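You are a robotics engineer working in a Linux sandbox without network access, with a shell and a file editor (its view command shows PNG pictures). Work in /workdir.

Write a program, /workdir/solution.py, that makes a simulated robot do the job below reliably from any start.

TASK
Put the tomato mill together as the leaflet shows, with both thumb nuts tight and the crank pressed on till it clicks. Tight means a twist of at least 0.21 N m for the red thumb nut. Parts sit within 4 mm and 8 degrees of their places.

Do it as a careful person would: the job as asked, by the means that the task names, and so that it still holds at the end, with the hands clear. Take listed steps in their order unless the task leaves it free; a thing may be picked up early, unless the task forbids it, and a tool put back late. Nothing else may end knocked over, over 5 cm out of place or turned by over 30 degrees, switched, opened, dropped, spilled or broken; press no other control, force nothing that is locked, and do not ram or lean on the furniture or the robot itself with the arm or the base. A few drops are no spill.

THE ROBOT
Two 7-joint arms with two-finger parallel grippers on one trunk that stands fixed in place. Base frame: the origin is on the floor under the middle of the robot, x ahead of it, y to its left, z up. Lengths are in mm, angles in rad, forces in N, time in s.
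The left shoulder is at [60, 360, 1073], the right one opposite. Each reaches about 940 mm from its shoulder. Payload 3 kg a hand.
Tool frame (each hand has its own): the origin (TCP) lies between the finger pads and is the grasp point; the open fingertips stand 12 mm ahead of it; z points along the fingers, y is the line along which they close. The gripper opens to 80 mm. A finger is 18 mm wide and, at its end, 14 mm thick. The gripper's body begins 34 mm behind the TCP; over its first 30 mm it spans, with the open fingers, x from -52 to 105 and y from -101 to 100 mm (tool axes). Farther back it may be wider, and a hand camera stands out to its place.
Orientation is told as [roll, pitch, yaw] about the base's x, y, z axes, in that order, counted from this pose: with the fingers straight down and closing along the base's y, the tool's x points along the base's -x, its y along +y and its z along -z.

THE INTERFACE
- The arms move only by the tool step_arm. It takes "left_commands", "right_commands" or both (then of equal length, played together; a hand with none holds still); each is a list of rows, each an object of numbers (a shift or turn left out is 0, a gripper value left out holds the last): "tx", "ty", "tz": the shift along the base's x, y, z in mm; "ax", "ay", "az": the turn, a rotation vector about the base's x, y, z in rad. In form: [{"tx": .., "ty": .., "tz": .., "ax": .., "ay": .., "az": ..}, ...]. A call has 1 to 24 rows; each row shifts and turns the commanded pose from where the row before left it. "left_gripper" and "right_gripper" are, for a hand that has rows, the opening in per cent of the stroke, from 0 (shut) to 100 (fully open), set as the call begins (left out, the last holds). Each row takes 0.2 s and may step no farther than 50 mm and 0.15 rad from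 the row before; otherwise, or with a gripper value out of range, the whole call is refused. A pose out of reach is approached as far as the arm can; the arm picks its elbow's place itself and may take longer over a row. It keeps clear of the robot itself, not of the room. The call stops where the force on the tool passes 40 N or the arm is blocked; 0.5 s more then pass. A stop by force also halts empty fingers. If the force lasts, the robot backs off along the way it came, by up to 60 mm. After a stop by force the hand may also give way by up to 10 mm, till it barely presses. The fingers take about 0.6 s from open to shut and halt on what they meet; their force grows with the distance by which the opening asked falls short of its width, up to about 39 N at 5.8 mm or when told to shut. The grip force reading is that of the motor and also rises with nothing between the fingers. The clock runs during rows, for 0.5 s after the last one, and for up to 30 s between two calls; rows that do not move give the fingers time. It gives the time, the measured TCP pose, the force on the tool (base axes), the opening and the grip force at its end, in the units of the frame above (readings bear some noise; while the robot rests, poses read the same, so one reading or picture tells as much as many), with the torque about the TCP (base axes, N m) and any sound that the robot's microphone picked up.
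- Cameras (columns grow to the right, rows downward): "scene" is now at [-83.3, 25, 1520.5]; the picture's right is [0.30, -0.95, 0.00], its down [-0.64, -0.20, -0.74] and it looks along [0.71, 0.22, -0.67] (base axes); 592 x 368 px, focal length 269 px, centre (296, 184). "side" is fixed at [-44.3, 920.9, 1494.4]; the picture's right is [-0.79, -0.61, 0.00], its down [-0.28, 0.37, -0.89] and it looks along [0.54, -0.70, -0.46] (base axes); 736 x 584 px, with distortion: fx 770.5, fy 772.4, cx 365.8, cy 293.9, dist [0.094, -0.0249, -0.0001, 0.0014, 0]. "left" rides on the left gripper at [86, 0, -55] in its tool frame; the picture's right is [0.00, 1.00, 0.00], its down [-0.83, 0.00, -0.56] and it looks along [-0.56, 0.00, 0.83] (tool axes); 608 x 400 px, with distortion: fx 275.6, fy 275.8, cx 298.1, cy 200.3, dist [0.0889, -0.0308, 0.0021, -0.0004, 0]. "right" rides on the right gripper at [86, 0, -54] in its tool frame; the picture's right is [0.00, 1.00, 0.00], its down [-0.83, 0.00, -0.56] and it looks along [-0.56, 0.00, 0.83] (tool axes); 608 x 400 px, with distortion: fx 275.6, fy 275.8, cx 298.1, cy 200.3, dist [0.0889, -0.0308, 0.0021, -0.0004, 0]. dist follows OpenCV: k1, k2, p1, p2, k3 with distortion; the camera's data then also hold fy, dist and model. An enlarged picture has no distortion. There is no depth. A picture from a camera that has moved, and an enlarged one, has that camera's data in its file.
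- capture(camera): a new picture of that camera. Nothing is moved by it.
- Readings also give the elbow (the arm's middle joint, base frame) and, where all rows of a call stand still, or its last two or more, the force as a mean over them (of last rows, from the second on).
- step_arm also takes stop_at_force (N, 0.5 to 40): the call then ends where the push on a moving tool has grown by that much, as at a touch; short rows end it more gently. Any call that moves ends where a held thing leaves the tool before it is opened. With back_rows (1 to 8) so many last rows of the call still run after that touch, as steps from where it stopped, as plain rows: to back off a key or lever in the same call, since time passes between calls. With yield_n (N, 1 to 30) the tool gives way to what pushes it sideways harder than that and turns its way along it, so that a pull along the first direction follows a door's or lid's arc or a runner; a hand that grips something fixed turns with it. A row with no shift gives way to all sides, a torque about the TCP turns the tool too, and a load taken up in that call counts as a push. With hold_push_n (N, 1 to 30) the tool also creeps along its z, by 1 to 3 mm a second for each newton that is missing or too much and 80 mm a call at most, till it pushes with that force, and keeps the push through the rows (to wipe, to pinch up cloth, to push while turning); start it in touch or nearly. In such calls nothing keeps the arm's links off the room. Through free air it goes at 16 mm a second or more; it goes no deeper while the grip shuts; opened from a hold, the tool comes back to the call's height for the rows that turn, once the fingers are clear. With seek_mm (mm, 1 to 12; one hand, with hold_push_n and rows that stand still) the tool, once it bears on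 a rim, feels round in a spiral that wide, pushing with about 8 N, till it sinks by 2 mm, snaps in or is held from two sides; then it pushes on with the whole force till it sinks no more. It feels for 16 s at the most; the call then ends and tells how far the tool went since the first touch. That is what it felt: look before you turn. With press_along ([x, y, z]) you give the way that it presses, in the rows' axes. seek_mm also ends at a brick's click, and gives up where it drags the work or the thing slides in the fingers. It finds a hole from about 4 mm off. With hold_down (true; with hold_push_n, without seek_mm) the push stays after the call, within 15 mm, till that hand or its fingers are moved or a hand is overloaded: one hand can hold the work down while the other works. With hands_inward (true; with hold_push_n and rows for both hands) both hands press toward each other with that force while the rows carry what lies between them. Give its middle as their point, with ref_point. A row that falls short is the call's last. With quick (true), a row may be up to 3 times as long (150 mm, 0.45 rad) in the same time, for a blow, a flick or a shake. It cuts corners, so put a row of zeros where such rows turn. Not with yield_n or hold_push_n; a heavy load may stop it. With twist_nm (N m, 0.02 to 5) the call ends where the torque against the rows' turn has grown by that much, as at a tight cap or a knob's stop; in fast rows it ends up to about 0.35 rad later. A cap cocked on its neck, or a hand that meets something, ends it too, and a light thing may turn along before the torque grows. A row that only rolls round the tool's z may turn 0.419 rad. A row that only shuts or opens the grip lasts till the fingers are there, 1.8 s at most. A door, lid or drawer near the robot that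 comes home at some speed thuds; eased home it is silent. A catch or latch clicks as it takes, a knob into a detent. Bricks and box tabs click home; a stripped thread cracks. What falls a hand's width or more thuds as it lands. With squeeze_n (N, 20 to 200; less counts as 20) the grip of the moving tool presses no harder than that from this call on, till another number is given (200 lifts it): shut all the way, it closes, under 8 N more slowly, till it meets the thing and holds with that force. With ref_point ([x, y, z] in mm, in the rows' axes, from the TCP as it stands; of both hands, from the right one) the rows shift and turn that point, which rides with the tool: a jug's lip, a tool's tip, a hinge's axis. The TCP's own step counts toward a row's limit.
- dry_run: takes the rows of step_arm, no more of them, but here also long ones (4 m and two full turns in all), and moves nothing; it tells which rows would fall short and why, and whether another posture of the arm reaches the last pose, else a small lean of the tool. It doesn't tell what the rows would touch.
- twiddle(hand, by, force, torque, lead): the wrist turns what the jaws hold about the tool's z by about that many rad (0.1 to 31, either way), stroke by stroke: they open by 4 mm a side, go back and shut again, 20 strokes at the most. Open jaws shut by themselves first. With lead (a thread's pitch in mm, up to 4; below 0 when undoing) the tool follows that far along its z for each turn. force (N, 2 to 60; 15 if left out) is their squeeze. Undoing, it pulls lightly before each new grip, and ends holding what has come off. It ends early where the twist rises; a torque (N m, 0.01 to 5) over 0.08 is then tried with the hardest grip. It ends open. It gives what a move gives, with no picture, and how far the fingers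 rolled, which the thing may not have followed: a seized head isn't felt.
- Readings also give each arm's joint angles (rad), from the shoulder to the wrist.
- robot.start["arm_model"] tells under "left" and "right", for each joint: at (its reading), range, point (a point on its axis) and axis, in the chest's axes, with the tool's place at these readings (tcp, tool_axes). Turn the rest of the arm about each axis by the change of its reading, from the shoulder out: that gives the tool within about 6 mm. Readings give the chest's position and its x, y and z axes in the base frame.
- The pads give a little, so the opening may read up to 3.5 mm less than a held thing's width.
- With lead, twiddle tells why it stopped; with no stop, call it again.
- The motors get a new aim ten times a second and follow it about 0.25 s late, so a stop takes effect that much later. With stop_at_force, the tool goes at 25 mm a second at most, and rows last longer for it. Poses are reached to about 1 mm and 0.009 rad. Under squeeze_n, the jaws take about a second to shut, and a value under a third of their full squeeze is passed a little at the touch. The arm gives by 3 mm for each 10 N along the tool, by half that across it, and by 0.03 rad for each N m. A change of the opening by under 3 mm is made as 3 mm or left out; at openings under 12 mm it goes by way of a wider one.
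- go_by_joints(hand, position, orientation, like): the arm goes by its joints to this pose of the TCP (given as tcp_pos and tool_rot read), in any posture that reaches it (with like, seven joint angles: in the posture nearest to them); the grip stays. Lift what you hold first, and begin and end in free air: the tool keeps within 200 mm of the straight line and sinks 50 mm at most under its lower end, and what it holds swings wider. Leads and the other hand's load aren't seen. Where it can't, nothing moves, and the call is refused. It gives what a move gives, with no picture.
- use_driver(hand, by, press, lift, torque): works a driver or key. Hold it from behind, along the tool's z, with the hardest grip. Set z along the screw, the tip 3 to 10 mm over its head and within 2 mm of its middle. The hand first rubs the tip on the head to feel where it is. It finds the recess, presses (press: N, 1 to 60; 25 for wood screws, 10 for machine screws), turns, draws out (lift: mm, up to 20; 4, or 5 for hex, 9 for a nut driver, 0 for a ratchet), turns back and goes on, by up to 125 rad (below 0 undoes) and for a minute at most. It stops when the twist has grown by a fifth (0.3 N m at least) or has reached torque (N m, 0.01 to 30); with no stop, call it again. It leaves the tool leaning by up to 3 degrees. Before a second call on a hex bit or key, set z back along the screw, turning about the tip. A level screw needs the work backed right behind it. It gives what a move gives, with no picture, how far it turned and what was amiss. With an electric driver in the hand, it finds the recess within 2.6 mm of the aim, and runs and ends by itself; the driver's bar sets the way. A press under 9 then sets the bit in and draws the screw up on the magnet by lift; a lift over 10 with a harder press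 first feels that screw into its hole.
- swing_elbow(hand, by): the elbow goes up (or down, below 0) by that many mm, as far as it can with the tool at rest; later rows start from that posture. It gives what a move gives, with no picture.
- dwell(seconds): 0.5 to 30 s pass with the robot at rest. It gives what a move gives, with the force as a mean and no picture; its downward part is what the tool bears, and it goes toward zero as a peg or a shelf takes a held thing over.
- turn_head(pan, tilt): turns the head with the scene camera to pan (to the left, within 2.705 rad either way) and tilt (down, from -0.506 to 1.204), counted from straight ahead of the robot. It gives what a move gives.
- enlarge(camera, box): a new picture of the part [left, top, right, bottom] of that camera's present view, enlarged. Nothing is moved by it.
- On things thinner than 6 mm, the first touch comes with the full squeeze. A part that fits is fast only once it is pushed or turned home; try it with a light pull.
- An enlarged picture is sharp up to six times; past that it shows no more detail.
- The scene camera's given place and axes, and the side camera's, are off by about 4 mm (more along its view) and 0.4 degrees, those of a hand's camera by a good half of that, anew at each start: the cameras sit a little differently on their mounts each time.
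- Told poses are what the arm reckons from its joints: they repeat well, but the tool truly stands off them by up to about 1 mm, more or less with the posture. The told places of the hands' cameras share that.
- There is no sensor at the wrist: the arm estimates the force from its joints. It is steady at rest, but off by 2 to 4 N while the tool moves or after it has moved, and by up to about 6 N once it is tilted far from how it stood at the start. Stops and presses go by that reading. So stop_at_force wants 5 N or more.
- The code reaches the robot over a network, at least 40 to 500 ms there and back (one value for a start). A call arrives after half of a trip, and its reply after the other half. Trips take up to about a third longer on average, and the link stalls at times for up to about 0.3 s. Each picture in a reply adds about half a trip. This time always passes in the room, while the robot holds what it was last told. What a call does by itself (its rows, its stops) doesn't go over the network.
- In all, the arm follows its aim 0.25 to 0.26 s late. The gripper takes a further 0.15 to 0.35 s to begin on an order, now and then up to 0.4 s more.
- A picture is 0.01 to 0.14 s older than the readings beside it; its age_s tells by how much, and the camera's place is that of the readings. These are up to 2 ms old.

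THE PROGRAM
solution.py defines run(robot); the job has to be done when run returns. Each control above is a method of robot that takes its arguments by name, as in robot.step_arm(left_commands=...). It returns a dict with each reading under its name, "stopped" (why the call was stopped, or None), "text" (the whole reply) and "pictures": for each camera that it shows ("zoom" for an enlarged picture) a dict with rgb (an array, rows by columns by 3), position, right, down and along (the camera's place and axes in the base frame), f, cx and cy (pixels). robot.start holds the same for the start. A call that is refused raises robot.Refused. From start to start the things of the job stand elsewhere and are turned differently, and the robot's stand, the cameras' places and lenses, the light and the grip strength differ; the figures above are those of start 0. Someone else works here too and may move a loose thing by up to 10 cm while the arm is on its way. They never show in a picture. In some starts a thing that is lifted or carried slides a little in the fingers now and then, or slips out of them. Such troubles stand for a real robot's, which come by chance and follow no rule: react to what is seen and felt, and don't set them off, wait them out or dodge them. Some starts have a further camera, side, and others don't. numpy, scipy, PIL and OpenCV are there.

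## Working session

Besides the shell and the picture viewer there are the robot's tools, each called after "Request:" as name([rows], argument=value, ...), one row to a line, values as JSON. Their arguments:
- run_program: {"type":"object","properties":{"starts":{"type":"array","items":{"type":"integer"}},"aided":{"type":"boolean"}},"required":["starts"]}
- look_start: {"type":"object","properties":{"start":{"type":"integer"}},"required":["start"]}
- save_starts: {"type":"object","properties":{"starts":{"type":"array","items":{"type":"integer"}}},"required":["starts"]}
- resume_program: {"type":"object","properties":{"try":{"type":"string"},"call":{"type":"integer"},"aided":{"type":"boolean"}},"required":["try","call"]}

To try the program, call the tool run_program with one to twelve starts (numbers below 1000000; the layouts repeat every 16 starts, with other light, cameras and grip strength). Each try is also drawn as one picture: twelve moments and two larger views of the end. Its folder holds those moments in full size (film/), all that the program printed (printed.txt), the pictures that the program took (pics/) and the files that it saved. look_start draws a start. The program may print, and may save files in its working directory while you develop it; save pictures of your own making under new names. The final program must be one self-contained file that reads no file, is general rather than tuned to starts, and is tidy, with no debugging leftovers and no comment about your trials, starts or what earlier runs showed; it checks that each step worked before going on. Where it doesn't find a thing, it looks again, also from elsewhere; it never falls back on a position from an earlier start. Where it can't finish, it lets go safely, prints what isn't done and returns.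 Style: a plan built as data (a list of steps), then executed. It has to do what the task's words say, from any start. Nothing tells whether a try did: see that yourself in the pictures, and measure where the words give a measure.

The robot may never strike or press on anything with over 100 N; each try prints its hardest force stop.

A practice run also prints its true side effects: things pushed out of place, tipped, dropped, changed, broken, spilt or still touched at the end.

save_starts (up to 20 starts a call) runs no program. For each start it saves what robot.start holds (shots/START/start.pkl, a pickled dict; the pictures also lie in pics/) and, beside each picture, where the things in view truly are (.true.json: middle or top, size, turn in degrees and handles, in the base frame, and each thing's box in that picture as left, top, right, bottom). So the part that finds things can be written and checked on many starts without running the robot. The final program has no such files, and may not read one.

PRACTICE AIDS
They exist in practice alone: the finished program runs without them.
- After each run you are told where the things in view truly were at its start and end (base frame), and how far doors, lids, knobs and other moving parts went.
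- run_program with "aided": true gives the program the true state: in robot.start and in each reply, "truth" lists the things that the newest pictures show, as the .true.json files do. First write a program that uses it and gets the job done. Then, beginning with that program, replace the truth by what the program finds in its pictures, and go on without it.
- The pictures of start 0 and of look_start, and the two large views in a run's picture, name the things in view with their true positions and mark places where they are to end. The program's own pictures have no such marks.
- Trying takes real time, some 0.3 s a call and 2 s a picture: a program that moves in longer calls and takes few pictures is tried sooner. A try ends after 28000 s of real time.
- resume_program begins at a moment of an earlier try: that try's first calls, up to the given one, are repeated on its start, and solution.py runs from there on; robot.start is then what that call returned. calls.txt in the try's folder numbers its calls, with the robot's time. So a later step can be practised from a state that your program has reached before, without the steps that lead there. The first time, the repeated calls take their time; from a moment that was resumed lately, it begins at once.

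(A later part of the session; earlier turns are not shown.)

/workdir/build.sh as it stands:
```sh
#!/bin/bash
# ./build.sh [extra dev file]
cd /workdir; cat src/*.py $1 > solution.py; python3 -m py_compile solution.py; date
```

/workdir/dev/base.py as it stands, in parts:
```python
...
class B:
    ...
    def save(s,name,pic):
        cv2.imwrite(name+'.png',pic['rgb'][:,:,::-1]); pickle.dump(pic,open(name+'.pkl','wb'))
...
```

```bash
cd /workdir && cat dev/x_log.py; cat dev/pics_at.py; ls runs/064_start377/pics | wc -l; ls runs/064_start377/pics | tail -10
```

```text
# ---- development logging
import pickle,time,os,sys,traceback
np.set_printoptions(precision=2,suppress=True,linewidth=200)
Move.pick=property(lambda m:m.load.pick); CALLS=[0]; SAVE=[True]; JOB=[None]; NP=[0]
def show(n,T):
    k=kind_of(n); return f"{n} {T[:3,3].round(1)} tilt {math.degrees(angle_between(T[:3,2],Z)):.1f} yaw {math.degrees(math.atan2(T[1,0],T[0,0])):.1f}"
def desc(T): return f"{T[:3,3].round(0)} lean {math.degrees(angle_between(T[:3,2],-Z)):.0f}{'u' if T[2,0]>0.05 else 'd' if T[2,0]<-0.05 else ''} yaw {math.degrees(math.atan2(-T[1,0],-T[0,0])):.0f}"
def say(*a):
    with open('log.txt','a') as f: print(f'[{CALLS[0]}]',*a,file=f)
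def overlay(tag,views,mesh,T):
    if not SAVE[0]: return
    ims=[]
    for v in views[:6]:
        im=v.rgb.copy()
        try:
            for p in np.rint(v.outline(mesh,T,700)[1]).astype(int): im[p[1],p[0]]=(0,255,0)
        except Exception: pass
        ims.append(cv2.resize(im,(608,400))[::-1,::-1,::-1])
    if ims:
        while len(ims)>3 and len(ims)%3: ims.append(ims[0]*0)
        im=np.hstack(ims) if len(ims)<=3 else np.vstack([np.hstack(ims[:3]),np.hstack(ims[3:])])
        cv2.imwrite(f'o{CALLS[0]:04d}_{NP[0]}_{tag}.jpg',im); NP[0]+=1
class Proxy:
    def __init__(s,r): s._r=r; s.start=r.start; s.Refused=r.Refused
    def __getattr__(s,k):
        f=getattr(s._r,k)
        def g(**kw):
            CALLS[0]+=1; r=f(**kw)
            if k=='dwell':
                with open('dw.txt','a') as fl: print(CALLS[0],{h:(r[h+'_tcp_pos'],r[h+'_tool_rot'],r[h+'_finger_gap']) for h in('left','right')},file=fl)
            elif k not in('enlarge','capture'):
                h=kw.get('hand') or ('left' if 'left_commands' in kw else 'right'); rows=kw.get(h+'_commands',[])
                with open('all.txt','a') as fl: print(CALLS[0],k,h,len(rows),np.round([sum(x.get(c,0) for x in rows) for c in ROW_KEYS[:3]],1),{a:b for a,b in kw.items() if a in('stop_at_force','left_gripper','right_gripper')},r[h+'_tcp_pos'],r[h+'_tool_rot'],'F',r[h+'_force'],'gap',r[h+'_finger_gap'],'elbow',r[h+'_elbow'],r['stopped'] and r['stopped'][:100],r.get('heard',''),file=fl)
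            if k=='twiddle' or 'hold_push_n' in kw or 'twist_nm' in kw or (k=='step_arm' and r['stopped']) or 'heard' in r:
                h=kw.get('hand') or ('left' if 'left_commands' in kw else 'right')
                extra={a:(b.split('): ')[-1][:90] if isinstance(b,str) else b) for a,b in r.items() if not a.startswith(('left','right','chest','head','stopped in')) and a not in('text','pictures','truth','time')}
                say('   *',k,[a for a in kw if a in('hold_push_n','seek_mm','stop_at_force')],h,r[h+'_tcp_pos'],'F',r[h+'_force'],'M',r[h+'_wrist_torque'],'gap',r[h+'_finger_gap'],extra)
            return r
        return g
_id=identify
def identify(kind,guess,views,trust):
    T,s=_id(kind,guess,views,trust); say('  id',f'{s:.2f}',show(kind,T))
    if s<0.5: overlay('id_'+kind,views,MESHES[kind],T)
    return T,s
_fit=fit
def fit(mesh,T,views,*a,**k):
    T2,s=_fit(mesh,T,views,*a,**k); who=sys._getframe(1).f_code.co_qualname
    if who.startswith(('Job.','sighted_top')):
        who=who.split('.')[1] if '.' in who else 'mark'; p=np.asarray(k.get('about',a[3] if len(a)>3 else mesh.middle)); d=apply(T2,p)-apply(T,p); r=np.degrees(rotvec(T2[:3,:3]@T[:3,:3].T))
        if who=='sight_load': R=views[0].tool[:3,:3]; d,r=d@R,r@R
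        say('  ',who,f'{s:.2f} n{len(views)} d',d,'r',r); overlay(who,views,mesh,T2)
    return T2,s
_st=sighted_top
def sighted_top(mark,T,views):
    p=_st(mark,T,views); say('   TOP',mark.owner,p,'d',p-apply(T,mark.top)); return p
_fc=fit_camera
def fit_camera(m,T,v,f):
    m2,T2=_fc(m,T,v,f); d=m2@inverse(m); say('  cal',len(v),d[:3,3],np.degrees(rotvec(d)),show('bowl',T2)); return m2,T2
_cm=choose_move
def choose_move(b,st,failed):
    name=st.name; t=time.process_time(); m=_cm(b,st,failed)
    if m is None: say('NO MOVE',name,f'{time.process_time()-t:.1f}s'); return m
    T=m.leave@m.load.pose
    say(f"MOVE {name} {m.arm.name} c{m.cost:.1f} ask {math.degrees(askew(m.load)):.0f} {desc(m.pick)} -> {'FIT' if m.fits else 'relay t%.0f'%math.degrees(angle_between(T[:3,2],Z))} {desc(m.leave)} {time.process_time()-t:.1f}s"); return m
def checkpoint(job,tag):
    pickle.dump(dict(fast=job.fast,poses=job.poses,fitted=job.fitted,arms=[{k:v for k,v in a.__dict__.items() if k not in('robot','reply','load')}|{'load':a.load and (a.load.name,a.load.pose,a.load.hold.__dict__,a.load.pick)} for a in job.arms],calls=CALLS[0]),open(f'cp_{CALLS[0]}_{tag}.pkl','wb'))
def restore(robot,path):
    d=pickle.load(open(path,'rb')); job=Job.__new__(Job); job.robot=robot; job.poses=d['poses']; job.fitted=d['fitted']; job.overview=None; job.fast=d.get('fast',set()); job.tried=[]; job.arms=[]; job.witness=None; CALLS[0]=d['calls']
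    for s in d['arms']:
        a=Arm.__new__(Arm); a.__dict__.update(s); a.robot=robot
        if a.load: a.load=Load(a.load[0],a.load[1],Hold(**a.load[2]),*a.load[3:])
        job.arms.append(a); a.reply=robot.start
    job.witness=job.arms[0]
    return job
_do=Job.attempt
def attempt(self,step):
    say('STEP',step.name); checkpoint(self,step.name.replace(' ','_'))
    try: _do(self,step)
    except Exception as e: say('SETBACK',repr(e)); raise
    if step.name in self.fitted: say('FITTED',show(step.name,self.offset(step)))
Job.attempt=attempt
_lg=Job.release
def release(self,arm):
    if arm.load: say('   release',show(arm.load.name,inverse(self.poses['bowl'])@arm.tool@arm.load.pose),'F',arm.reply[arm.name+'_force'],'gap',arm.gap)
    return _lg(self,arm)
Job.release=release
_run=run
def run(robot):
    try: _run(Proxy(robot))
    except Exception: traceback.print_exc(file=sys.stdout)
    import resource; print('end cpu',round(time.process_time()),'MB',resource.getrusage(resource.RUSAGE_SELF).ru_maxrss//1000)
def snap(arm,tag,point=None,radius=25):
    v=arm.zoom(apply(arm.tool,(0,0,8)) if point is None else point,radius); cv2.imwrite(f'o{CALLS[0]:04d}_{tag}.jpg',cv2.resize(v.rgb,(608,400))[::-1,::-1,::-1]); return v
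_roll=Arm.roll; _pt=Arm.proof_twist; ROLLS=[]
def roll(self,by):
    r=_roll(self,by); ROLLS.append(round(float(r),2)); return r
def proof_twist(self,t):
    ROLLS.clear(); r=_pt(self,t); say('   proof',round(r,3),ROLLS[1:7],ROLLS[7:]); return r
Arm.roll=roll; Arm.proof_twist=proof_twist
import sys,glob
from PIL import Image, ImageDraw
d=sys.argv[1]; cols=int(sys.argv[2]); want=[int(a) for a in sys.argv[3:]]
calls=[int(l.split()[0]) for l in open(d+'/calls.txt') if 'enlarge' in l]
pics=sorted(glob.glob(d+'/pics/*_zoom.png'),key=lambda f:int(f.split('/')[-1].split('_')[0]))
print(len(calls),len(pics))
m=dict(zip(calls,pics))
ims=[Image.open(m[c]).convert('RGB').resize((456,300)) for c in want]
W=Image.new('RGB',(456*cols,300*((len(ims)+cols-1)//cols)))
for i,im in enumerate(ims):
    ImageDraw.Draw(im).text((3,3),str(want[i]),fill=(255,255,0)); W.paste(im,(456*(i%cols),300*(i//cols)))
W.save('/tmp/a.png')
608
978_zoom.json
978_zoom.png
981_zoom.json
981_zoom.png
985_zoom.json
985_zoom.png
988_zoom.json
988_zoom.png
992_zoom.json
992_zoom.png
```

```bash
cd /workdir && python3 - <<'E'
from PIL import Image, ImageDraw
import glob
fs=sorted(glob.glob('runs/064_start377/film/*.png'))
ims=[Image.open(f).convert('RGB') for f in fs]; print(ims[0].size)
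w,h=ims[0].size
W=Image.new('RGB',(4*420,3*280))
for i,(f,im) in enumerate(zip(fs,ims)):
    c=im.crop((int(w*.28),int(h*.28),int(w*.78),int(h*.68))).resize((420,280),Image.LANCZOS)
    d=ImageDraw.Draw(c); d.text((3,3),f.split('/')[-1],fill=(255,255,0)); d.line((200,0,200,280),fill=(0,255,0))
    W.paste(c,(420*(i%4),280*(i//4)))
W.save('/tmp/a.png')
E
cat runs/064_start377/calls.txt | awk '{printf "%s:%s:%s ", $1,int($2),substr($4,1,4)}' | fold -w 4000 | head -c 200; echo; cat src/e_arm.py
```

```text
(640, 400)
1:1:step 2:3:step 3:4:dwel 4:4:enla 5:5:dwel 6:5:enla 7:7:step 8:9:step 9:10:dwel 10:10:enla 11:11:dwel 12:11:enla 13:12:dwel 14:12:enla 15:13:dwel 16:14:enla 17:16:go_b 18:17:dwel 19:17:enla 20:18:dw
# ---------------------------------------------------------------- arms

DOWN = np.diag([-1.0, 1.0, -1.0])
PICTURE = np.array([608, 400])
TOUCH = 6.0
ROW_KEYS = ('tx', 'ty', 'tz', 'ax', 'ay', 'az')


class Setback(Exception):
    """Something did not go as meant; the step may be tried again."""


def heading(yaw, pitch=0.0):
    """The tool's axes: fingers down, leaning by pitch about their closing line, turned by yaw."""
    return turn(Z * yaw) @ turn(Y * pitch) @ DOWN


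@dataclass
class Load:
    """What a hand holds: its name, its pose in the tool's frame, and the stretch of it between the pads."""
    name: str
    pose: np.ndarray
    hold: 'Hold'
    pick: np.ndarray = None  # the tool's pose where it is taken

    @property
    def up(self):
        """The direction in the tool's frame that pointed up where the load lay."""
        return self.pick[2, :3]


class Arm:
    """One arm with its gripper and hand camera."""

    def __init__(self, robot, name):
        self.robot, self.name = robot, name
        self.side = 1 if name == 'left' else -1
        self.model = {k: np.array(v, float) for k, v in robot.start['arm_model'][name].items()}
        self.chest = pose(robot.start['chest position'], np.array(robot.start['chest axes'], float).T)
        self.shoulder = apply(self.chest, self.model['point'][0])
        self.rest = pose(self.shoulder + (260, 0, 120), heading(-0.4 * self.side))
        self.note(robot.start)
        self.aim, self.load = self.tool, None
        self.lens = robot.start['pictures'][name]
        self.mount = inverse(self.tool) @ told_camera(self.lens)

    def note(self, reply):
        def get(key):
            return np.array(reply[f'{self.name}_{key}'], float)

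        self.tool = pose(get('tcp_pos'), Rotation.from_euler('xyz', get('tool_rot')).as_matrix() @ DOWN)
        self.joints, self.gap = get('joint angles'), float(get('finger_gap'))
        self.reply = reply
        return reply

    def forward(self, joints):
        """The tool's pose and each joint's point and axis at these angles."""
        R, p, points, axes = self.chest[:3, :3], self.chest[:3, 3], [], []
        for point, axis, by in zip(self.model['point'], self.model['axis'], joints - self.model['at']):
            points.append(R @ point + p)
            axes.append(R @ axis)
            R = R @ turn(axis * by)
            p = points[-1] - R @ point
        return pose(R @ self.model['tcp'] + p, R @ self.model['tool_axes'].T), np.array(points), np.array(axes)

    def posture(self, T, onward=False):
        """Joint angles that put the tool at T, or None: easy ones, elbow up, or any onward from the present ones."""
        wrist = apply(T, (0, 0, -207))
        if np.linalg.norm(wrist - self.shoulder) > 803:
            return None
        low, high = self.model['range'].T + np.array([[0.1], [-0.1]])
        low[3], high[3] = 0.62, high[3] + 0.07
        middle, free = (low[6] + high[6]) / 2, np.array([1, 1, 0.15, 1, 1, 1, 1.0])
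        q, worst = self.joints if onward else np.array([0, 0.3, 0, 2.0, 0, 0.9, 0]), math.inf
        for count in range(30):
            now, points, axes = self.forward(q)
            miss = np.concatenate([(T[:3, 3] - now[:3, 3]) / 400, rotvec(T[:3, :3] @ now[:3, :3].T)])
            before, worst = worst, np.abs(miss).max()
            if worst < 0.002:
                return q if onward or low[6] <= q[6] <= high[6] and abs(q[2]) < 0.7 else None
            if count > 8 and worst > 0.97 * before:
                break
            jac = np.vstack([np.cross(axes, now[:3, 3] - points).T / 400, axes.T])
            step = free * (jac.T @ np.linalg.solve(jac * free @ jac.T + 0.002 * np.eye(6), miss))
            q = q + step * min(1.0, 0.6 / np.abs(step).max())
            q[:6] = q[:6].clip(low[:6], high[:6])
            q[6] = (q[6] - middle + math.pi) % (2 * math.pi) + middle - math.pi
        return None

    def strain(self, joints):
        """How near the joints are to their ends, or the arm to its full stretch."""
        low, high = self.model['range'].T
        slack = np.r_[joints - low, high - joints, joints[3] - 0.5]
        return float(np.square((1 - slack / 0.7).clip(0)).sum())

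    def azimuth(self, point):
        return math.atan2(point[1] - self.shoulder[1], point[0] - self.shoulder[0])

    def play(self, rows, **options):
        """One step_arm call; gives why it stopped, if it did."""
        reply = self.note(self.robot.step_arm(**{f'{self.name}_commands': rows}, **options))
        for row in rows:
            step = np.array([row.get(k, 0.0) for k in ROW_KEYS])
            self.aim = nudged(self.aim, step, self.aim[:3, 3])
        if reply['stopped'] or 'hold_push_n' in options or not self.is_at(self.aim, 4.0):
            self.aim = self.tool
        return reply['stopped']

    def is_at(self, T, within):
        off = inverse(self.tool) @ T
        return np.linalg.norm(off[:3, 3]) < within and np.linalg.norm(rotvec(off)) < within / 100

    def follow(self, corners, pace=40.0, **options):
        """Go through these poses in straight lines, at most pace mm a row; gives why it stopped, if it did."""
        steps, at = [], self.aim
        for T in corners:
            step = np.r_[T[:3, 3] - at[:3, 3], rotvec(T[:3, :3] @ at[:3, :3].T)]
            count = math.ceil(max(np.linalg.norm(step[:3]) / pace, np.linalg.norm(step[3:]) / 0.14))
            if np.abs(step).max() > 1e-6:
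                steps, at = steps + [step / count] * count, T
        rows = [dict(zip(ROW_KEYS, map(float, step))) for step in steps]
        for k in range(0, len(rows), 24):
            stopped = self.play(rows[k:k + 24], **options)
            if stopped:
                return stopped
        return None

    def swing_to(self, T, joints):
        """Go to pose T by the joints, into that posture; gives why it stopped, if it did."""
        angles = Rotation.from_matrix(T[:3, :3] @ DOWN).as_euler('xyz')
        reply = self.note(self.robot.go_by_joints(hand=self.name, position=T[:3, 3].tolist(),
                                                  orientation=angles.tolist(), like=joints.tolist()))
        self.aim = T if self.is_at(T, 4.0) else self.tool
        return reply['stopped']

    def advance(self, shift, pace):
        """Shift the tool gently, and stop at a touch; gives why it stopped, if it did."""
        return self.follow([shifted(self.aim, shift)], pace, stop_at_force=TOUCH)

    def home_in(self, T, point=(0, 0, 0)):
        """Take out the arm's small errors, so that this point of the tool comes to where T puts it."""
        for _ in range(4):
            miss = np.r_[apply(T, point) - apply(self.tool, point), rotvec(T[:3, :3] @ self.tool[:3, :3].T)]
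            if np.linalg.norm(miss[:3]) < 0.35 and np.linalg.norm(miss[3:]) < 0.004:
                return
            self.follow([nudged(self.aim, 0.8 * miss, apply(self.aim, point))])

    def jaws(self, gap, **options):
        share = float(np.clip(100 * gap / STROKE, 0, 100))
        self.play([{}] * 5, **{f'{self.name}_gripper': share}, **options)

    def twiddle(self, **options):
        """Turn what lies between the jaws, then roll the open hand till its wrist is well inside its range."""
        reply = self.note(self.robot.twiddle(hand=self.name, **options))
        self.aim, (low, high) = self.tool, self.model['range'][6]
        back = np.clip(self.joints[6], low + 1.2, high - 1.2) - self.joints[6]
        self.follow([self.aim @ pose(R=turn(Z * back))])
        return reply

    def roll(self, by):
        """Roll about the tool's z and rest; gives the twist against a clockwise roll."""
        self.play([dict(zip(ROW_KEYS[3:], (by * self.tool[:3, 2]).tolist())), {}, {}, {}])
        return -self.tool[:3, 2] @ self.reply[f'{self.name}_wrist_torque']

    def proof_twist(self, twist):
        """Grip what lies between the open jaws and turn it by small steps, up to that twist; gives the twist felt."""
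        gap, felt = self.gap, []
        self.roll(-0.4)
        idle = np.mean([self.roll(0.035) for _ in range(6)])
        self.jaws(0)
        while len(felt) < 4 or len(felt) < 16 and np.mean(felt[-4:]) < twist:
            felt.append(self.roll(0.035) - idle)
        self.jaws(gap)
        return np.mean(felt[-4:])

    def holds(self):
        return self.load is not None and -4.5 < self.gap - self.load.hold.width < 3.0

    def check_load(self):
        """If the load is gone, open the jaws before the hand moves on: they may have shut on something else."""
        if self.load and not self.holds():
            load, self.load = self.load, None
            self.jaws(load.hold.width + 8)
            raise Setback(f'the {load.name} has slipped out')

    def viewpoint(self, point, azimuth, slant, distance):
        """The tool's pose from which the camera sees a point along that azimuth, slant rad off the plumb line."""
        R = heading(azimuth, float(np.clip(0.5 - slant, 0, 0.3)))
        sight = turn(Z * azimuth) @ (math.sin(slant), 0, -math.cos(slant))
        return pose(point - distance * sight - R @ self.mount[:3, 3], R)

    def pixel(self, point):
        """Where a point lies in the camera's whole picture, and how deep."""
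        local = apply(inverse(self.tool @ self.mount), point)
        depth = max(local[2], 30.0)
        return local[:2] / depth * self.lens['f'] + (self.lens['cx'], self.lens['cy']), depth

    def sees(self, point):
        return np.all(np.abs(self.pixel(point)[0] - PICTURE / 2) < PICTURE / 2 - 10)

    def zoom(self, point, radius):
        """An enlarged view of the ball of that radius round a point, once the arm has settled."""
        self.note(self.robot.dwell(seconds=0.5))
        middle, depth = self.pixel(point)
        height = np.clip(2 * radius * self.lens['f'] / depth, PICTURE[1] / 6, PICTURE[1])
        size = np.floor(PICTURE * height / PICTURE[1])
        corner = np.rint(np.clip(middle - size / 2, 0, PICTURE - size))
        box = [int(b) for b in (*corner, *(corner + size))]
        picture = self.robot.enlarge(camera=self.name, box=box)['pictures']['zoom']
        hand = [(Mesh(*finger_solids(self.gap)), self.tool)]
        if self.load:
            hand.append((MESHES[kind_of(self.load.name)], self.tool @ self.load.pose))
        return View(picture, self.tool, self.mount, hand)

    def sight_fingers(self):
        """Find how the camera sits on the hand from views of the open fingers; gives those views."""
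        views = [self.zoom(apply(self.tool, (2, side * 50, -3)), 21) for side in (-1, 1)]
        for view in views:
            view.hidden_by = []
        fingers, tool = Mesh(*finger_solids(STROKE)), views[0].tool
        T = tool
        for doubt in (3.0, 0.7):
            T, sure = fit(fingers, T, views, [doubt] * 3, (0.003, 0.001, 0.003), tool, (0, 0, 0), 800)
        if sure > 0.4:
            self.mount = inverse(T) @ tool @ self.mount
        return views if sure > 0.4 else []
```

View /tmp/a.png

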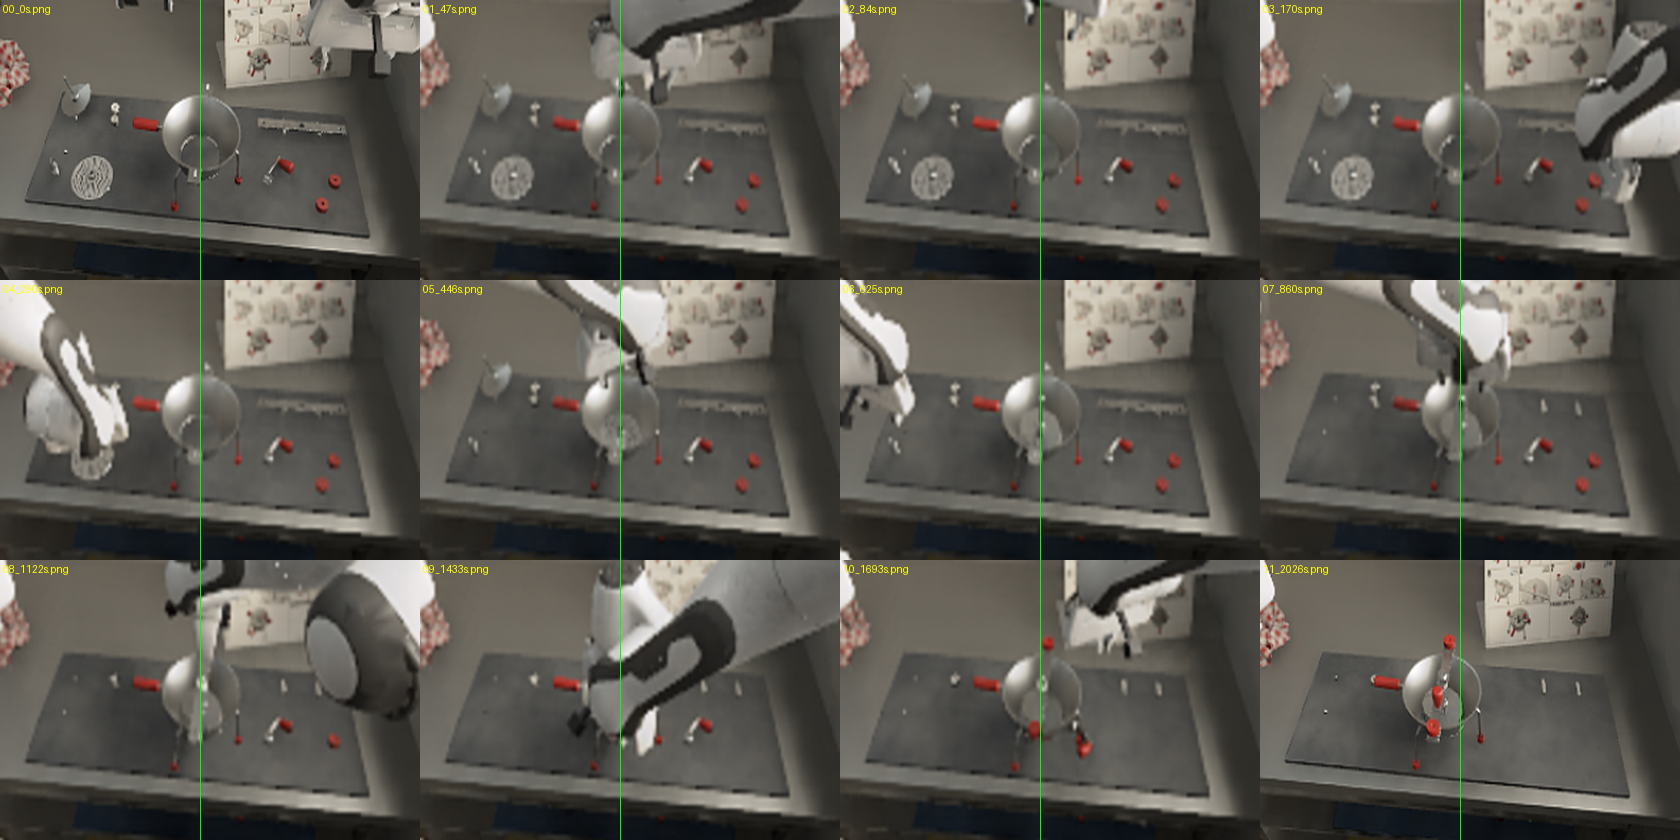

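```bash
cd /workdir && ./build.sh dev/x_log.py && wc -l solution.py
```

```text
1960 solution.py
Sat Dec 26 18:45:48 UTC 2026
```

Request:
run_program(starts=[377,365,367,380,381,382,383,384,385])

```text
start 377: the program ran to its end; ended at 1651 s after 923 calls; force stops 0; side effects: none; picture: runs/065_start377/film.png
truly, at the start (base frame, mm): tomato mill bowl middle [525.0, 47.0, 829.0], turned 175.0 degrees; sieve disc middle [491.0, 307.0, 763.0], turned -168.0 degrees; mill rotor middle [697.0, 415.0, 802.0], turned -23.0 degrees; short spring middle [498.0, 411.0, 771.0], turned -64.0 degrees; cross bar middle [677.0, -270.0, 764.0], turned -90.0 degrees; bearing bush middle [687.0, 287.0, 761.0], turned -59.0 degrees; red thumb nut middle [529.0, -338.0, 762.0], turned -102.0 degrees; red thumb nut middle [468.0, -296.0, 762.0], turned 129.0 degrees; mill crank middle [536.0, -194.0, 767.0], turned -36.0 degrees; grey prep board middle [579.0, 30.0, 754.0], turned -90.0 degrees
truly, at the end (base frame, mm): tomato mill bowl middle [524.0, 47.0, 829.0], turned 175.0 degrees; sieve disc middle [522.0, 18.0, 825.0], turned -172.0 degrees; mill rotor middle [520.0, 18.0, 871.0], turned 177.0 degrees; short spring middle [522.0, 16.0, 872.0], turned -106.0 degrees; cross bar middle [521.0, 19.0, 891.0], turned -5.0 degrees; bearing bush middle [520.0, 18.0, 896.0], turned -116.0 degrees; red thumb nut middle [631.0, 9.0, 902.0], turned -136.0 degrees; red thumb nut middle [411.0, 28.0, 902.0], turned -102.0 degrees; mill crank middle [486.0, 20.0, 927.0], turned 176.0 degrees
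bush: the bush has slipped out
crank: the crank has slipped out
The mill is put together.
end cpu 169 MB 248

start 365: the program ran to its end; ended at 1596 s after 798 calls; force stops 0; side effects: none; picture: runs/065_start365/film.png
truly, at the start (base frame, mm): tomato mill bowl middle [551.0, -20.0, 829.0], turned -90.0 degrees; sieve disc middle [399.0, 282.0, 763.0], turned 63.0 degrees; mill rotor middle [710.0, 337.0, 797.0], turned -162.0 degrees; short spring middle [584.0, 390.0, 771.0], turned -141.0 degrees; cross bar middle [645.0, -320.0, 764.0], turned -90.0 degrees; bearing bush middle [344.0, 165.0, 747.0], turned -177.0 degrees; red thumb nut middle [573.0, -210.0, 762.0], turned 135.0 degrees; red thumb nut middle [387.0, -199.0, 762.0], turned -171.0 degrees; mill crank middle [466.0, -370.0, 767.0], turned -54.0 degrees
truly, at the end (base frame, mm): tomato mill bowl middle [547.0, -23.0, 829.0], turned -92.0 degrees; sieve disc middle [576.0, -23.0, 825.0], turned -163.0 degrees; mill rotor middle [576.0, -25.0, 871.0], turned -95.0 degrees; short spring middle [576.0, -26.0, 871.0], turned -78.0 degrees; cross bar middle [576.0, -24.0, 891.0], turned -93.0 degrees; bearing bush middle [576.0, -25.0, 897.0], turned 155.0 degrees; red thumb nut middle [572.0, -134.0, 902.0], turned 79.0 degrees; red thumb nut middle [581.0, 86.0, 902.0], turned 123.0 degrees; mill crank middle [574.0, -59.0, 927.0], turned -93.0 degrees
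The mill is put together.
end cpu 142 MB 259

start 367: the program ran to its end; ended at 1737 s after 883 calls; force stops 0; side effects: none; picture: runs/065_start367/film.png
truly, at the start (base frame, mm): tomato mill bowl middle [580.0, 10.0, 829.0], turned 92.0 degrees; sieve disc middle [526.0, 323.0, 763.0], turned -96.0 degrees; mill rotor middle [743.0, 393.0, 800.0], turned 49.0 degrees; short spring middle [489.0, 433.0, 771.0], turned 30.0 degrees; cross bar middle [695.0, -270.0, 764.0], turned -90.0 degrees; bearing bush middle [390.0, 287.0, 747.0], turned -134.0 degrees; red thumb nut middle [575.0, -362.0, 762.0], turned -72.0 degrees; red thumb nut middle [577.0, -250.0, 762.0], turned -19.0 degrees; mill crank middle [505.0, -191.0, 767.0], turned 41.0 degrees; grey prep board middle [595.0, 30.0, 754.0], turned -90.0 degrees
truly, at the end (base frame, mm): tomato mill bowl middle [580.0, 10.0, 829.0], turned 92.0 degrees; sieve disc middle [551.0, 9.0, 825.0], turned 23.0 degrees; mill rotor middle [551.0, 9.0, 871.0], turned 91.0 degrees; short spring middle [551.0, 9.0, 871.0], turned -53.0 degrees; cross bar middle [550.0, 9.0, 891.0], turned -88.0 degrees; bearing bush middle [497.0, 266.0, 761.0], turned 164.0 degrees; red thumb nut middle [575.0, -362.0, 762.0], turned -72.0 degrees; red thumb nut middle [577.0, -250.0, 762.0], turned -19.0 degrees; mill crank middle [505.0, -191.0, 767.0], turned 41.0 degrees
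Not fitted: bush, first nut, second nut, crank
end cpu 201 MB 260

start 380: the program ran to its end; ended at 2105 s after 1012 calls; force stops 0; side effects: none; picture: runs/065_start380/film.png
truly, at the start (base frame, mm): tomato mill bowl middle [501.0, 30.0, 829.0], turned -90.0 degrees; sieve disc middle [394.0, 410.0, 763.0], turned 13.0 degrees; mill rotor middle [394.0, 275.0, 800.0], turned -108.0 degrees; short spring middle [528.0, 432.0, 771.0], turned 42.0 degrees; cross bar middle [595.0, -270.0, 764.0], turned -90.0 degrees; bearing bush middle [587.0, 199.0, 761.0], turned -36.0 degrees; red thumb nut middle [324.0, -82.0, 752.0], turned -22.0 degrees; red thumb nut middle [504.0, -334.0, 762.0], turned 8.0 degrees; mill crank middle [367.0, -275.0, 767.0], turned -177.0 degrees; grey prep board middle [495.0, 30.0, 754.0], turned -90.0 degrees
truly, at the end (base frame, mm): tomato mill bowl middle [501.0, 31.0, 829.0], turned -91.0 degrees; sieve disc middle [530.0, 31.0, 825.0], turned 82.0 degrees; mill rotor middle [530.0, 29.0, 871.0], turned -92.0 degrees; short spring middle [530.0, 29.0, 871.0], turned -23.0 degrees; cross bar middle [530.0, 31.0, 891.0], turned -91.0 degrees; bearing bush middle [530.0, 30.0, 897.0], turned -24.0 degrees; red thumb nut middle [527.0, -80.0, 902.0], turned -161.0 degrees; red thumb nut middle [532.0, 140.0, 902.0], turned -124.0 degrees; mill crank middle [530.0, -4.0, 928.0], turned -90.0 degrees
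rotor: the rotor has slipped out
rotor: the left hand did not get there (None)
rotor: the left hand did not get there (None)
crank: the crank is not where it was
The mill is put together.
end cpu 232 MB 265

start 381: the program ran to its end; ended at 1786 s after 898 calls; force stops 0; side effects: none; picture: runs/065_start381/film.png
truly, at the start (base frame, mm): tomato mill bowl middle [551.0, -20.0, 829.0], turned -90.0 degrees; sieve disc middle [399.0, 282.0, 763.0], turned 63.0 degrees; mill rotor middle [710.0, 337.0, 797.0], turned -162.0 degrees; short spring middle [584.0, 390.0, 771.0], turned -141.0 degrees; cross bar middle [645.0, -320.0, 764.0], turned -90.0 degrees; bearing bush middle [344.0, 165.0, 747.0], turned -177.0 degrees; red thumb nut middle [573.0, -210.0, 762.0], turned 135.0 degrees; red thumb nut middle [387.0, -199.0, 762.0], turned -171.0 degrees; mill crank middle [466.0, -370.0, 767.0], turned -54.0 degrees; leaflet middle [905.0, -273.0, 873.0], turned -90.0 degrees; grey prep board middle [545.0, -20.0, 754.0], turned -90.0 degrees
truly, at the end (base frame, mm): tomato mill bowl middle [551.0, -19.0, 829.0], turned -90.0 degrees; sieve disc middle [581.0, -20.0, 825.0], turned -176.0 degrees; mill rotor middle [581.0, -21.0, 871.0], turned -91.0 degrees; short spring middle [580.0, -19.0, 871.0], turned -63.0 degrees; cross bar middle [580.0, -19.0, 891.0], turned -90.0 degrees; bearing bush middle [580.0, -20.0, 897.0], turned 158.0 degrees; red thumb nut middle [581.0, -129.0, 902.0], turned -26.0 degrees; red thumb nut middle [580.0, 91.0, 902.0], turned -44.0 degrees; mill crank middle [580.0, -54.0, 928.0], turned -91.0 degrees
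crank: the crank has slipped out
The mill is put together.
end cpu 169 MB 251

start 382: the program ran to its end; ended at 1751 s after 926 calls; force stops 0; side effects: none; picture: runs/065_start382/film.png
truly, at the start (base frame, mm): tomato mill bowl middle [637.0, -74.0, 829.0], turned -89.0 degrees; sieve disc middle [547.0, 149.0, 763.0], turned 3.0 degrees; mill rotor middle [682.0, 314.0, 801.0], turned -44.0 degrees; short spring middle [641.0, 83.0, 771.0], turned -139.0 degrees; cross bar middle [738.0, -372.0, 764.0], turned -89.0 degrees; bearing bush middle [506.0, 333.0, 761.0], turned 65.0 degrees; red thumb nut middle [483.0, -249.0, 762.0], turned 105.0 degrees; red thumb nut middle [662.0, -406.0, 762.0], turned 137.0 degrees; mill crank middle [667.0, -322.0, 767.0], turned 26.0 degrees; grey prep board middle [631.0, -75.0, 754.0], turned -89.0 degrees
truly, at the end (base frame, mm): tomato mill bowl middle [637.0, -75.0, 829.0], turned -90.0 degrees; sieve disc middle [666.0, -74.0, 825.0], turned -16.0 degrees; mill rotor middle [666.0, -76.0, 872.0], turned -90.0 degrees; short spring middle [666.0, -76.0, 872.0], turned -53.0 degrees; cross bar middle [665.0, -75.0, 891.0], turned -90.0 degrees; bearing bush middle [665.0, -76.0, 897.0], turned -23.0 degrees; red thumb nut middle [666.0, 35.0, 902.0], turned -9.0 degrees; red thumb nut middle [665.0, -185.0, 902.0], turned -129.0 degrees; mill crank middle [665.0, -110.0, 927.0], turned -90.0 degrees
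disc: the disc is not where it was
bush: the bush does not go down
The mill is put together.
end cpu 163 MB 266

start 383: the program ran to its end; ended at 1543 s after 887 calls; force stops 0; side effects: none; picture: runs/065_start383/film.png
truly, at the start (base frame, mm): tomato mill bowl middle [580.0, 10.0, 829.0], turned 92.0 degrees; sieve disc middle [526.0, 323.0, 763.0], turned -96.0 degrees; mill rotor middle [742.0, 393.0, 800.0], turned 49.0 degrees; short spring middle [489.0, 433.0, 771.0], turned 30.0 degrees; cross bar middle [695.0, -270.0, 764.0], turned -90.0 degrees; bearing bush middle [390.0, 288.0, 747.0], turned -134.0 degrees; red thumb nut middle [575.0, -362.0, 762.0], turned -72.0 degrees; red thumb nut middle [577.0, -250.0, 762.0], turned -18.0 degrees; mill crank middle [505.0, -191.0, 767.0], turned 41.0 degrees
truly, at the end (base frame, mm): tomato mill bowl middle [580.0, 10.0, 829.0], turned 92.0 degrees; sieve disc middle [551.0, 9.0, 825.0], turned -5.0 degrees; mill rotor middle [551.0, 10.0, 871.0], turned 92.0 degrees; short spring middle [551.0, 9.0, 871.0], turned -14.0 degrees; cross bar middle [550.0, 10.0, 891.0], turned -87.0 degrees; bearing bush middle [497.0, 266.0, 761.0], turned -169.0 degrees; red thumb nut middle [575.0, -362.0, 762.0], turned -72.0 degrees; red thumb nut middle [577.0, -250.0, 762.0], turned -18.0 degrees; mill crank middle [505.0, -191.0, 767.0], turned 41.0 degrees
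Not fitted: bush, first nut, second nut, crank
end cpu 198 MB 263

start 384: the program ran to its end; ended at 1995 s after 1015 calls; force stops 0; side effects: none; picture: runs/065_start384/film.png
truly, at the start (base frame, mm): tomato mill bowl middle [692.0, -2.0, 829.0], turned -90.0 degrees; sieve disc middle [608.0, 222.0, 763.0], turned 97.0 degrees; mill rotor middle [853.0, 273.0, 796.0], turned 167.0 degrees; short spring middle [843.0, 354.0, 771.0], turned -109.0 degrees; cross bar middle [788.0, -301.0, 764.0], turned -90.0 degrees; bearing bush middle [675.0, 396.0, 761.0], turned -55.0 degrees; red thumb nut middle [667.0, -287.0, 762.0], turned -138.0 degrees; red thumb nut middle [683.0, -175.0, 762.0], turned -3.0 degrees; mill crank middle [599.0, -264.0, 767.0], turned 93.0 degrees; grey prep board middle [686.0, -2.0, 754.0], turned -90.0 degrees
truly, at the end (base frame, mm): tomato mill bowl middle [692.0, -2.0, 829.0], turned -89.0 degrees; sieve disc middle [722.0, 0.0, 825.0], turned 85.0 degrees; mill rotor middle [722.0, -1.0, 872.0], turned 166.0 degrees; short spring middle [722.0, -1.0, 872.0], turned -13.0 degrees; cross bar middle [721.0, -2.0, 891.0], turned -89.0 degrees; bearing bush middle [722.0, -3.0, 896.0], turned -67.0 degrees; red thumb nut middle [720.0, 109.0, 902.0], turned 78.0 degrees; red thumb nut middle [723.0, -111.0, 902.0], turned -33.0 degrees; mill crank middle [723.0, -36.0, 927.0], turned -90.0 degrees
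spring: the spring has slipped out
first nut: the first nut does not go down
The mill is put together.
end cpu 175 MB 259

start 385: the program ran to its end; ended at 1426 s after 755 calls; force stops 0; side effects: none; picture: runs/065_start385/film.png
truly, at the start (base frame, mm): tomato mill bowl middle [651.0, -20.0, 829.0], turned -90.0 degrees; sieve disc middle [634.0, 233.0, 763.0], turned 113.0 degrees; mill rotor middle [749.0, 393.0, 800.0], turned 99.0 degrees; short spring middle [777.0, 149.0, 771.0], turned 3.0 degrees; cross bar middle [745.0, -320.0, 764.0], turned -90.0 degrees; bearing bush middle [530.0, 366.0, 761.0], turned -70.0 degrees; red thumb nut middle [575.0, -188.0, 762.0], turned -3.0 degrees; red thumb nut middle [697.0, -324.0, 762.0], turned -105.0 degrees; mill crank middle [502.0, -325.0, 767.0], turned -102.0 degrees
truly, at the end (base frame, mm): tomato mill bowl middle [650.0, -19.0, 829.0], turned -91.0 degrees; sieve disc middle [679.0, -19.0, 825.0], turned 112.0 degrees; mill rotor middle [680.0, -20.0, 871.0], turned -91.0 degrees; short spring middle [680.0, -19.0, 871.0], turned 106.0 degrees; cross bar middle [679.0, -19.0, 891.0], turned -91.0 degrees; bearing bush middle [680.0, -19.0, 897.0], turned 7.0 degrees; red thumb nut middle [677.0, -130.0, 902.0], turned 21.0 degrees; red thumb nut middle [681.0, 90.0, 902.0], turned -12.0 degrees; mill crank middle [679.0, -53.0, 928.0], turned -92.0 degrees
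The mill is put together.
end cpu 142 MB 247
```

```bash
cd /workdir; grep -n -A70 "STEP bush" runs/065_start383/log.txt | cut -c1-190 | grep -v confirm | head -75; echo ======; grep -E "MOVE bush|release bush" runs/065_start367/log.txt | cut -c1-170 | head -20
```

```text
79:[404] STEP bush
80-[412]   id 0.79 bush [389.7 287.4 754.7] tilt 179.6 yaw 178.3
81-[412] MOVE bush left c10.3 ask 145 [390. 287. 758.] lean 35u yaw -75 -> relay t180 [497. 266. 773.] lean 35u yaw 0 3.5s
83-[428]    release bush [258.8  43.4  16.7] tilt 179.9 yaw 160.5 F [1.9, 1.4, 2.1] gap 22.8
84:[430] STEP bush
85-[437]   id 0.77 bush [497.1 266.2 768.8] tilt 179.8 yaw -106.4
86-[437] MOVE bush left c10.1 ask 145 [497. 266. 772.] lean 35u yaw 75 -> relay t180 [498. 266. 773.] lean 35u yaw -0 3.3s
88-[451]    release bush [258.8  43.4  15.4] tilt 179.8 yaw 86.3 F [2.6, -0.7, 2.5] gap 22.3
89:[453] STEP bush
90-[460]   id 0.77 bush [497.1 266.1 768.7] tilt 179.7 yaw 178.5
91-[460] MOVE bush left c10.2 ask 145 [497. 266. 772.] lean 35u yaw 45 -> relay t180 [497. 266. 773.] lean 35u yaw 0 3.4s
93-[472]    release bush [258.9  44.4  15.2] tilt 179.7 yaw 41.3 F [2.1, 0.0, 1.3] gap 22.8
94:[474] STEP bush
95-[481]   id 0.78 bush [495.8 266.2 768.7] tilt 179.8 yaw 133.6
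96-[481] MOVE bush left c10.2 ask 145 [496. 266. 772.] lean 35u yaw -15 -> relay t180 [497. 266. 773.] lean 35u yaw 0 3.5s
98-[498]    release bush [258.3  44.5  17.1] tilt 179.8 yaw 55.9 F [1.3, 0.4, 2.2] gap 22.4
99:[500] STEP bush
100-[507]   id 0.77 bush [496.1 265.6 768.5] tilt 179.8 yaw 148.4
101-[507] MOVE bush left c10.2 ask 145 [496. 266. 772.] lean 35u yaw 15 -> relay t180 [497. 266. 773.] lean 35u yaw 0 3.4s
103-[518]    release bush [258.8  44.3  15.4] tilt 179.8 yaw 41.1 F [0.4, 1.6, 1.7] gap 22.8
104:[520] STEP bush
105-[527]   id 0.77 bush [496.  266.3 768.7] tilt 179.8 yaw 132.7
106-[527] MOVE bush left c10.2 ask 150 [496. 266. 772.] lean 30u yaw -75 -> relay t180 [497. 266. 773.] lean 30u yaw 0 3.7s
108-[543]    release bush [258.7  43.   15.8] tilt 179.7 yaw 115.1 F [2.3, 0.8, 2.0] gap 22.3
109:[545] STEP bush
110-[552]   id 0.79 bush [497.4 266.1 769.2] tilt 179.8 yaw -153.2
111-[552] MOVE bush left c10.1 ask 145 [497. 266. 772.] lean 35u yaw 105 -> relay t180 [497. 266. 773.] lean 35u yaw 0 3.5s
113-[566]    release bush [258.8  43.4  15.7] tilt 179.8 yaw 9.3 F [4.8, 1.5, 2.8] gap 22.8
114:[568] STEP bush
115-[575]   id 0.77 bush [497.2 266.1 768.7] tilt 179.7 yaw 101.5
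116-[575] MOVE bush left c10.2 ask 150 [497. 266. 772.] lean 30u yaw -105 -> relay t180 [497. 266. 773.] lean 30u yaw 0 3.5s
118-[589]    release bush [258.6  43.4  15.6] tilt 179.8 yaw 114.1 F [0.2, -0.7, 1.6] gap 22.3
119:[591] STEP bush
120-[598]   id 0.76 bush [497.7 265.8 768.5] tilt 179.8 yaw -154.8
121-[598] MOVE bush left c10.3 ask 145 [498. 266. 772.] lean 35u yaw 135 -> relay t180 [498. 266. 773.] lean 35u yaw 0 3.6s
123-[612]    release bush [258.8  43.2  14.7] tilt 179.5 yaw -22.0 F [3.5, 1.4, 3.0] gap 22.8
124:[614] STEP bush
125-[621]   id 0.78 bush [497.5 265.9 768.6] tilt 179.8 yaw 69.5
126-[621] MOVE bush left c10.3 ask 145 [497. 266. 772.] lean 35u yaw -135 -> relay t180 [497. 266. 773.] lean 35u yaw 0 3.6s
128-[639]    release bush [258.7  43.1  16.1] tilt 179.9 yaw 112.0 F [3.2, 2.4, 3.0] gap 22.4
129:[641] STEP bush
130-[648]   id 0.78 bush [497.6 265.9 768.7] tilt 179.8 yaw -157.0
131-[648] MOVE bush left c10.3 ask 145 [498. 266. 772.] lean 35u yaw -165 -> relay t180 [497. 266. 773.] lean 35u yaw 0 3.5s
133-[664]    release bush [258.8  43.   15.9] tilt 179.8 yaw -84.4 F [3.6, -1.6, 1.3] gap 22.8
134:[666] STEP bush
135-[673]   id 0.77 bush [497.4 266.1 768.5] tilt 179.8 yaw 8.3
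136-[673] MOVE bush left c10.4 ask 150 [497. 266. 771.] lean 30u yaw -45 -> relay t180 [497. 266. 773.] lean 30u yaw 0 3.4s
138-[689]    release bush [258.7  43.   15. ] tilt 179.9 yaw -39.4 F [3.0, -0.6, 1.3] gap 22.3
139:[691] STEP bush
140-[698]   id 0.77 bush [497.  264.5 768.6] tilt 179.8 yaw 53.3
141-[698] MOVE bush left c10.9 ask 170 [497. 264. 770.] lean 10u yaw -135 -> relay t180 [497. 266. 771.] lean 10u yaw -30 3.7s
143-[712]    release bush [258.4  42.7  15.2] tilt 179.7 yaw 65.7 F [2.4, 0.9, 2.7] gap 22.8
144:[714] STEP bush
145-[721]   id 0.79 bush [498.1 266.  768.9] tilt 179.9 yaw 157.9
146-[721] MOVE bush left c11.6 ask 145 [498. 266. 772.] lean 35u yaw 75 -> relay t180 [497. 266. 773.] lean 35u yaw 0 3.4s
148-[735]    release bush [258.7  42.7  15.3] tilt 179.7 yaw -9.4 F [1.4, 2.5, 1.8] gap 22.4
149:[737] STEP bush
150-[744]   id 0.76 bush [497.7 266.2 768.4] tilt 179.8 yaw 82.4
151-[744] MOVE bush left c11.2 ask 170 [498. 266. 769.] lean 10d yaw 60 -> relay t180 [497. 266. 771.] lean 10d yaw -150 3.3s
153-[760]    release bush [259.   42.6  16.1] tilt 179.6 yaw 140.4 F [3.7, 0.7, 1.6] gap 22.4
154:[762] STEP bush
155-[769]   id 0.76 bush [497.8 266.4 768.4] tilt 179.8 yaw -126.6
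156-[769] MOVE bush left c11.2 ask 170 [498. 266. 769.] lean 10d yaw 150 -> relay t180 [497. 266. 771.] lean 10d yaw -150 3.5s
158-[785]    release bush [258.2  43.3  15.4] tilt 179.9 yaw -159.1 F [2.8, -0.3, -0.5] gap 22.4
159:[787] STEP bush
160-[794]   id 0.77 bush [497.1 265.9 768.5] tilt 179.8 yaw -68.1
161-[794] MOVE bush left c11.7 ask 145 [497. 266. 772.] lean 35u yaw 45 -> relay t180 [497. 266. 773.] lean 35u yaw 0 3.7s
163-[808]    release bush [258.5  42.9  14.9] tilt 179.7 yaw 154.4 F [3.1, 0.1, 1.5] gap 22.8
164:[810] STEP bush
165-[817]   id 0.78 bush [497.2 265.9 768.7] tilt 179.8 yaw -111.6
166-[817] MOVE bush left c11.7 ask 145 [497. 266. 772.] lean 35u yaw -15 -> relay t180 [497. 266. 773.] lean 35u yaw 0 3.3s
168-[834]    release bush [258.4  43.   16.8] tilt 179.8 yaw 170.9 F [2.3, 1.7, 3.1] gap 22.4
169:[836] STEP bush
170-[843]   id 0.77 bush [497.6 266.  768.8] tilt 179.8 yaw -95.8
171-[843] MOVE bush left c11.6 ask 145 [498. 266. 772.] lean 35u yaw 15 -> relay t180 [497. 266. 773.] lean 35u yaw 0 3.4s
======
[413] MOVE bush left c10.3 ask 145 [390. 287. 758.] lean 35u yaw -75 -> relay t180 [497. 266. 773.] lean 35u yaw 0 3.3s
[429]    release bush [258.6  43.2  16.6] tilt 179.6 yaw 160.7 F [0.8, -0.8, 1.0] gap 22.9
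[438] MOVE bush left c10.1 ask 145 [497. 266. 772.] lean 35u yaw -0 -> relay t180 [497. 266. 773.] lean 35u yaw -0 3.4s
[452]    release bush [258.3  43.1  15.2] tilt 179.8 yaw 160.1 F [-0.8, -1.0, 0.9] gap 22.9
[461] MOVE bush left c10.0 ask 145 [496. 266. 772.] lean 35u yaw 30 -> relay t180 [497. 266. 773.] lean 35u yaw 0 3.7s
[475]    release bush [258.9  43.3  16.5] tilt 179.9 yaw 129.5 F [1.2, -0.2, 1.5] gap 22.9
[484] MOVE bush left c10.2 ask 145 [497. 267. 772.] lean 35u yaw 75 -> relay t180 [497. 266. 773.] lean 35u yaw -0 3.7s
[498]    release bush [258.4  43.6  16.5] tilt 179.9 yaw 54.5 F [-0.3, -0.8, 0.4] gap 22.3
[507] MOVE bush left c10.2 ask 145 [496. 267. 772.] lean 35u yaw -135 -> relay t180 [497. 266. 773.] lean 35u yaw -0 3.5s
[521]    release bush [258.4  43.7  15.3] tilt 179.9 yaw -172.0 F [1.0, -0.5, 1.3] gap 22.9
[530] MOVE bush left c10.2 ask 145 [496. 266. 772.] lean 35u yaw 105 -> relay t180 [497. 266. 773.] lean 35u yaw -0 3.6s
[546]    release bush [258.6  43.5  16.5] tilt 179.7 yaw 83.1 F [0.7, -0.8, 0.9] gap 22.3
[555] MOVE bush left c10.3 ask 150 [497. 267. 772.] lean 30u yaw -75 -> relay t180 [497. 266. 773.] lean 30u yaw 0 3.6s
[573]    release bush [258.5  43.7  15.8] tilt 179.4 yaw 156.8 F [1.3, 0.1, 1.5] gap 22.9
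[582] MOVE bush left c10.3 ask 145 [497. 267. 772.] lean 35u yaw -165 -> relay t180 [497. 266. 773.] lean 35u yaw -0 3.6s
[598]    release bush [258.5  44.   15.4] tilt 179.8 yaw -38.5 F [1.6, -0.6, 1.2] gap 22.3
[607] MOVE bush left c10.2 ask 150 [495. 266. 772.] lean 30u yaw -45 -> relay t180 [497. 266. 773.] lean 30u yaw -0 3.7s
[621]    release bush [258.1  42.5  15.6] tilt 179.9 yaw 6.1 F [-0.3, -0.6, 4.4] gap 22.9
[630] MOVE bush left c10.3 ask 145 [497. 266. 772.] lean 35u yaw 135 -> relay t180 [497. 266. 773.] lean 35u yaw -0 3.6s
[646]    release bush [258.6  43.2  16.4] tilt 179.8 yaw -130.3 F [0.7, -0.7, 1.0] gap 22.3
```

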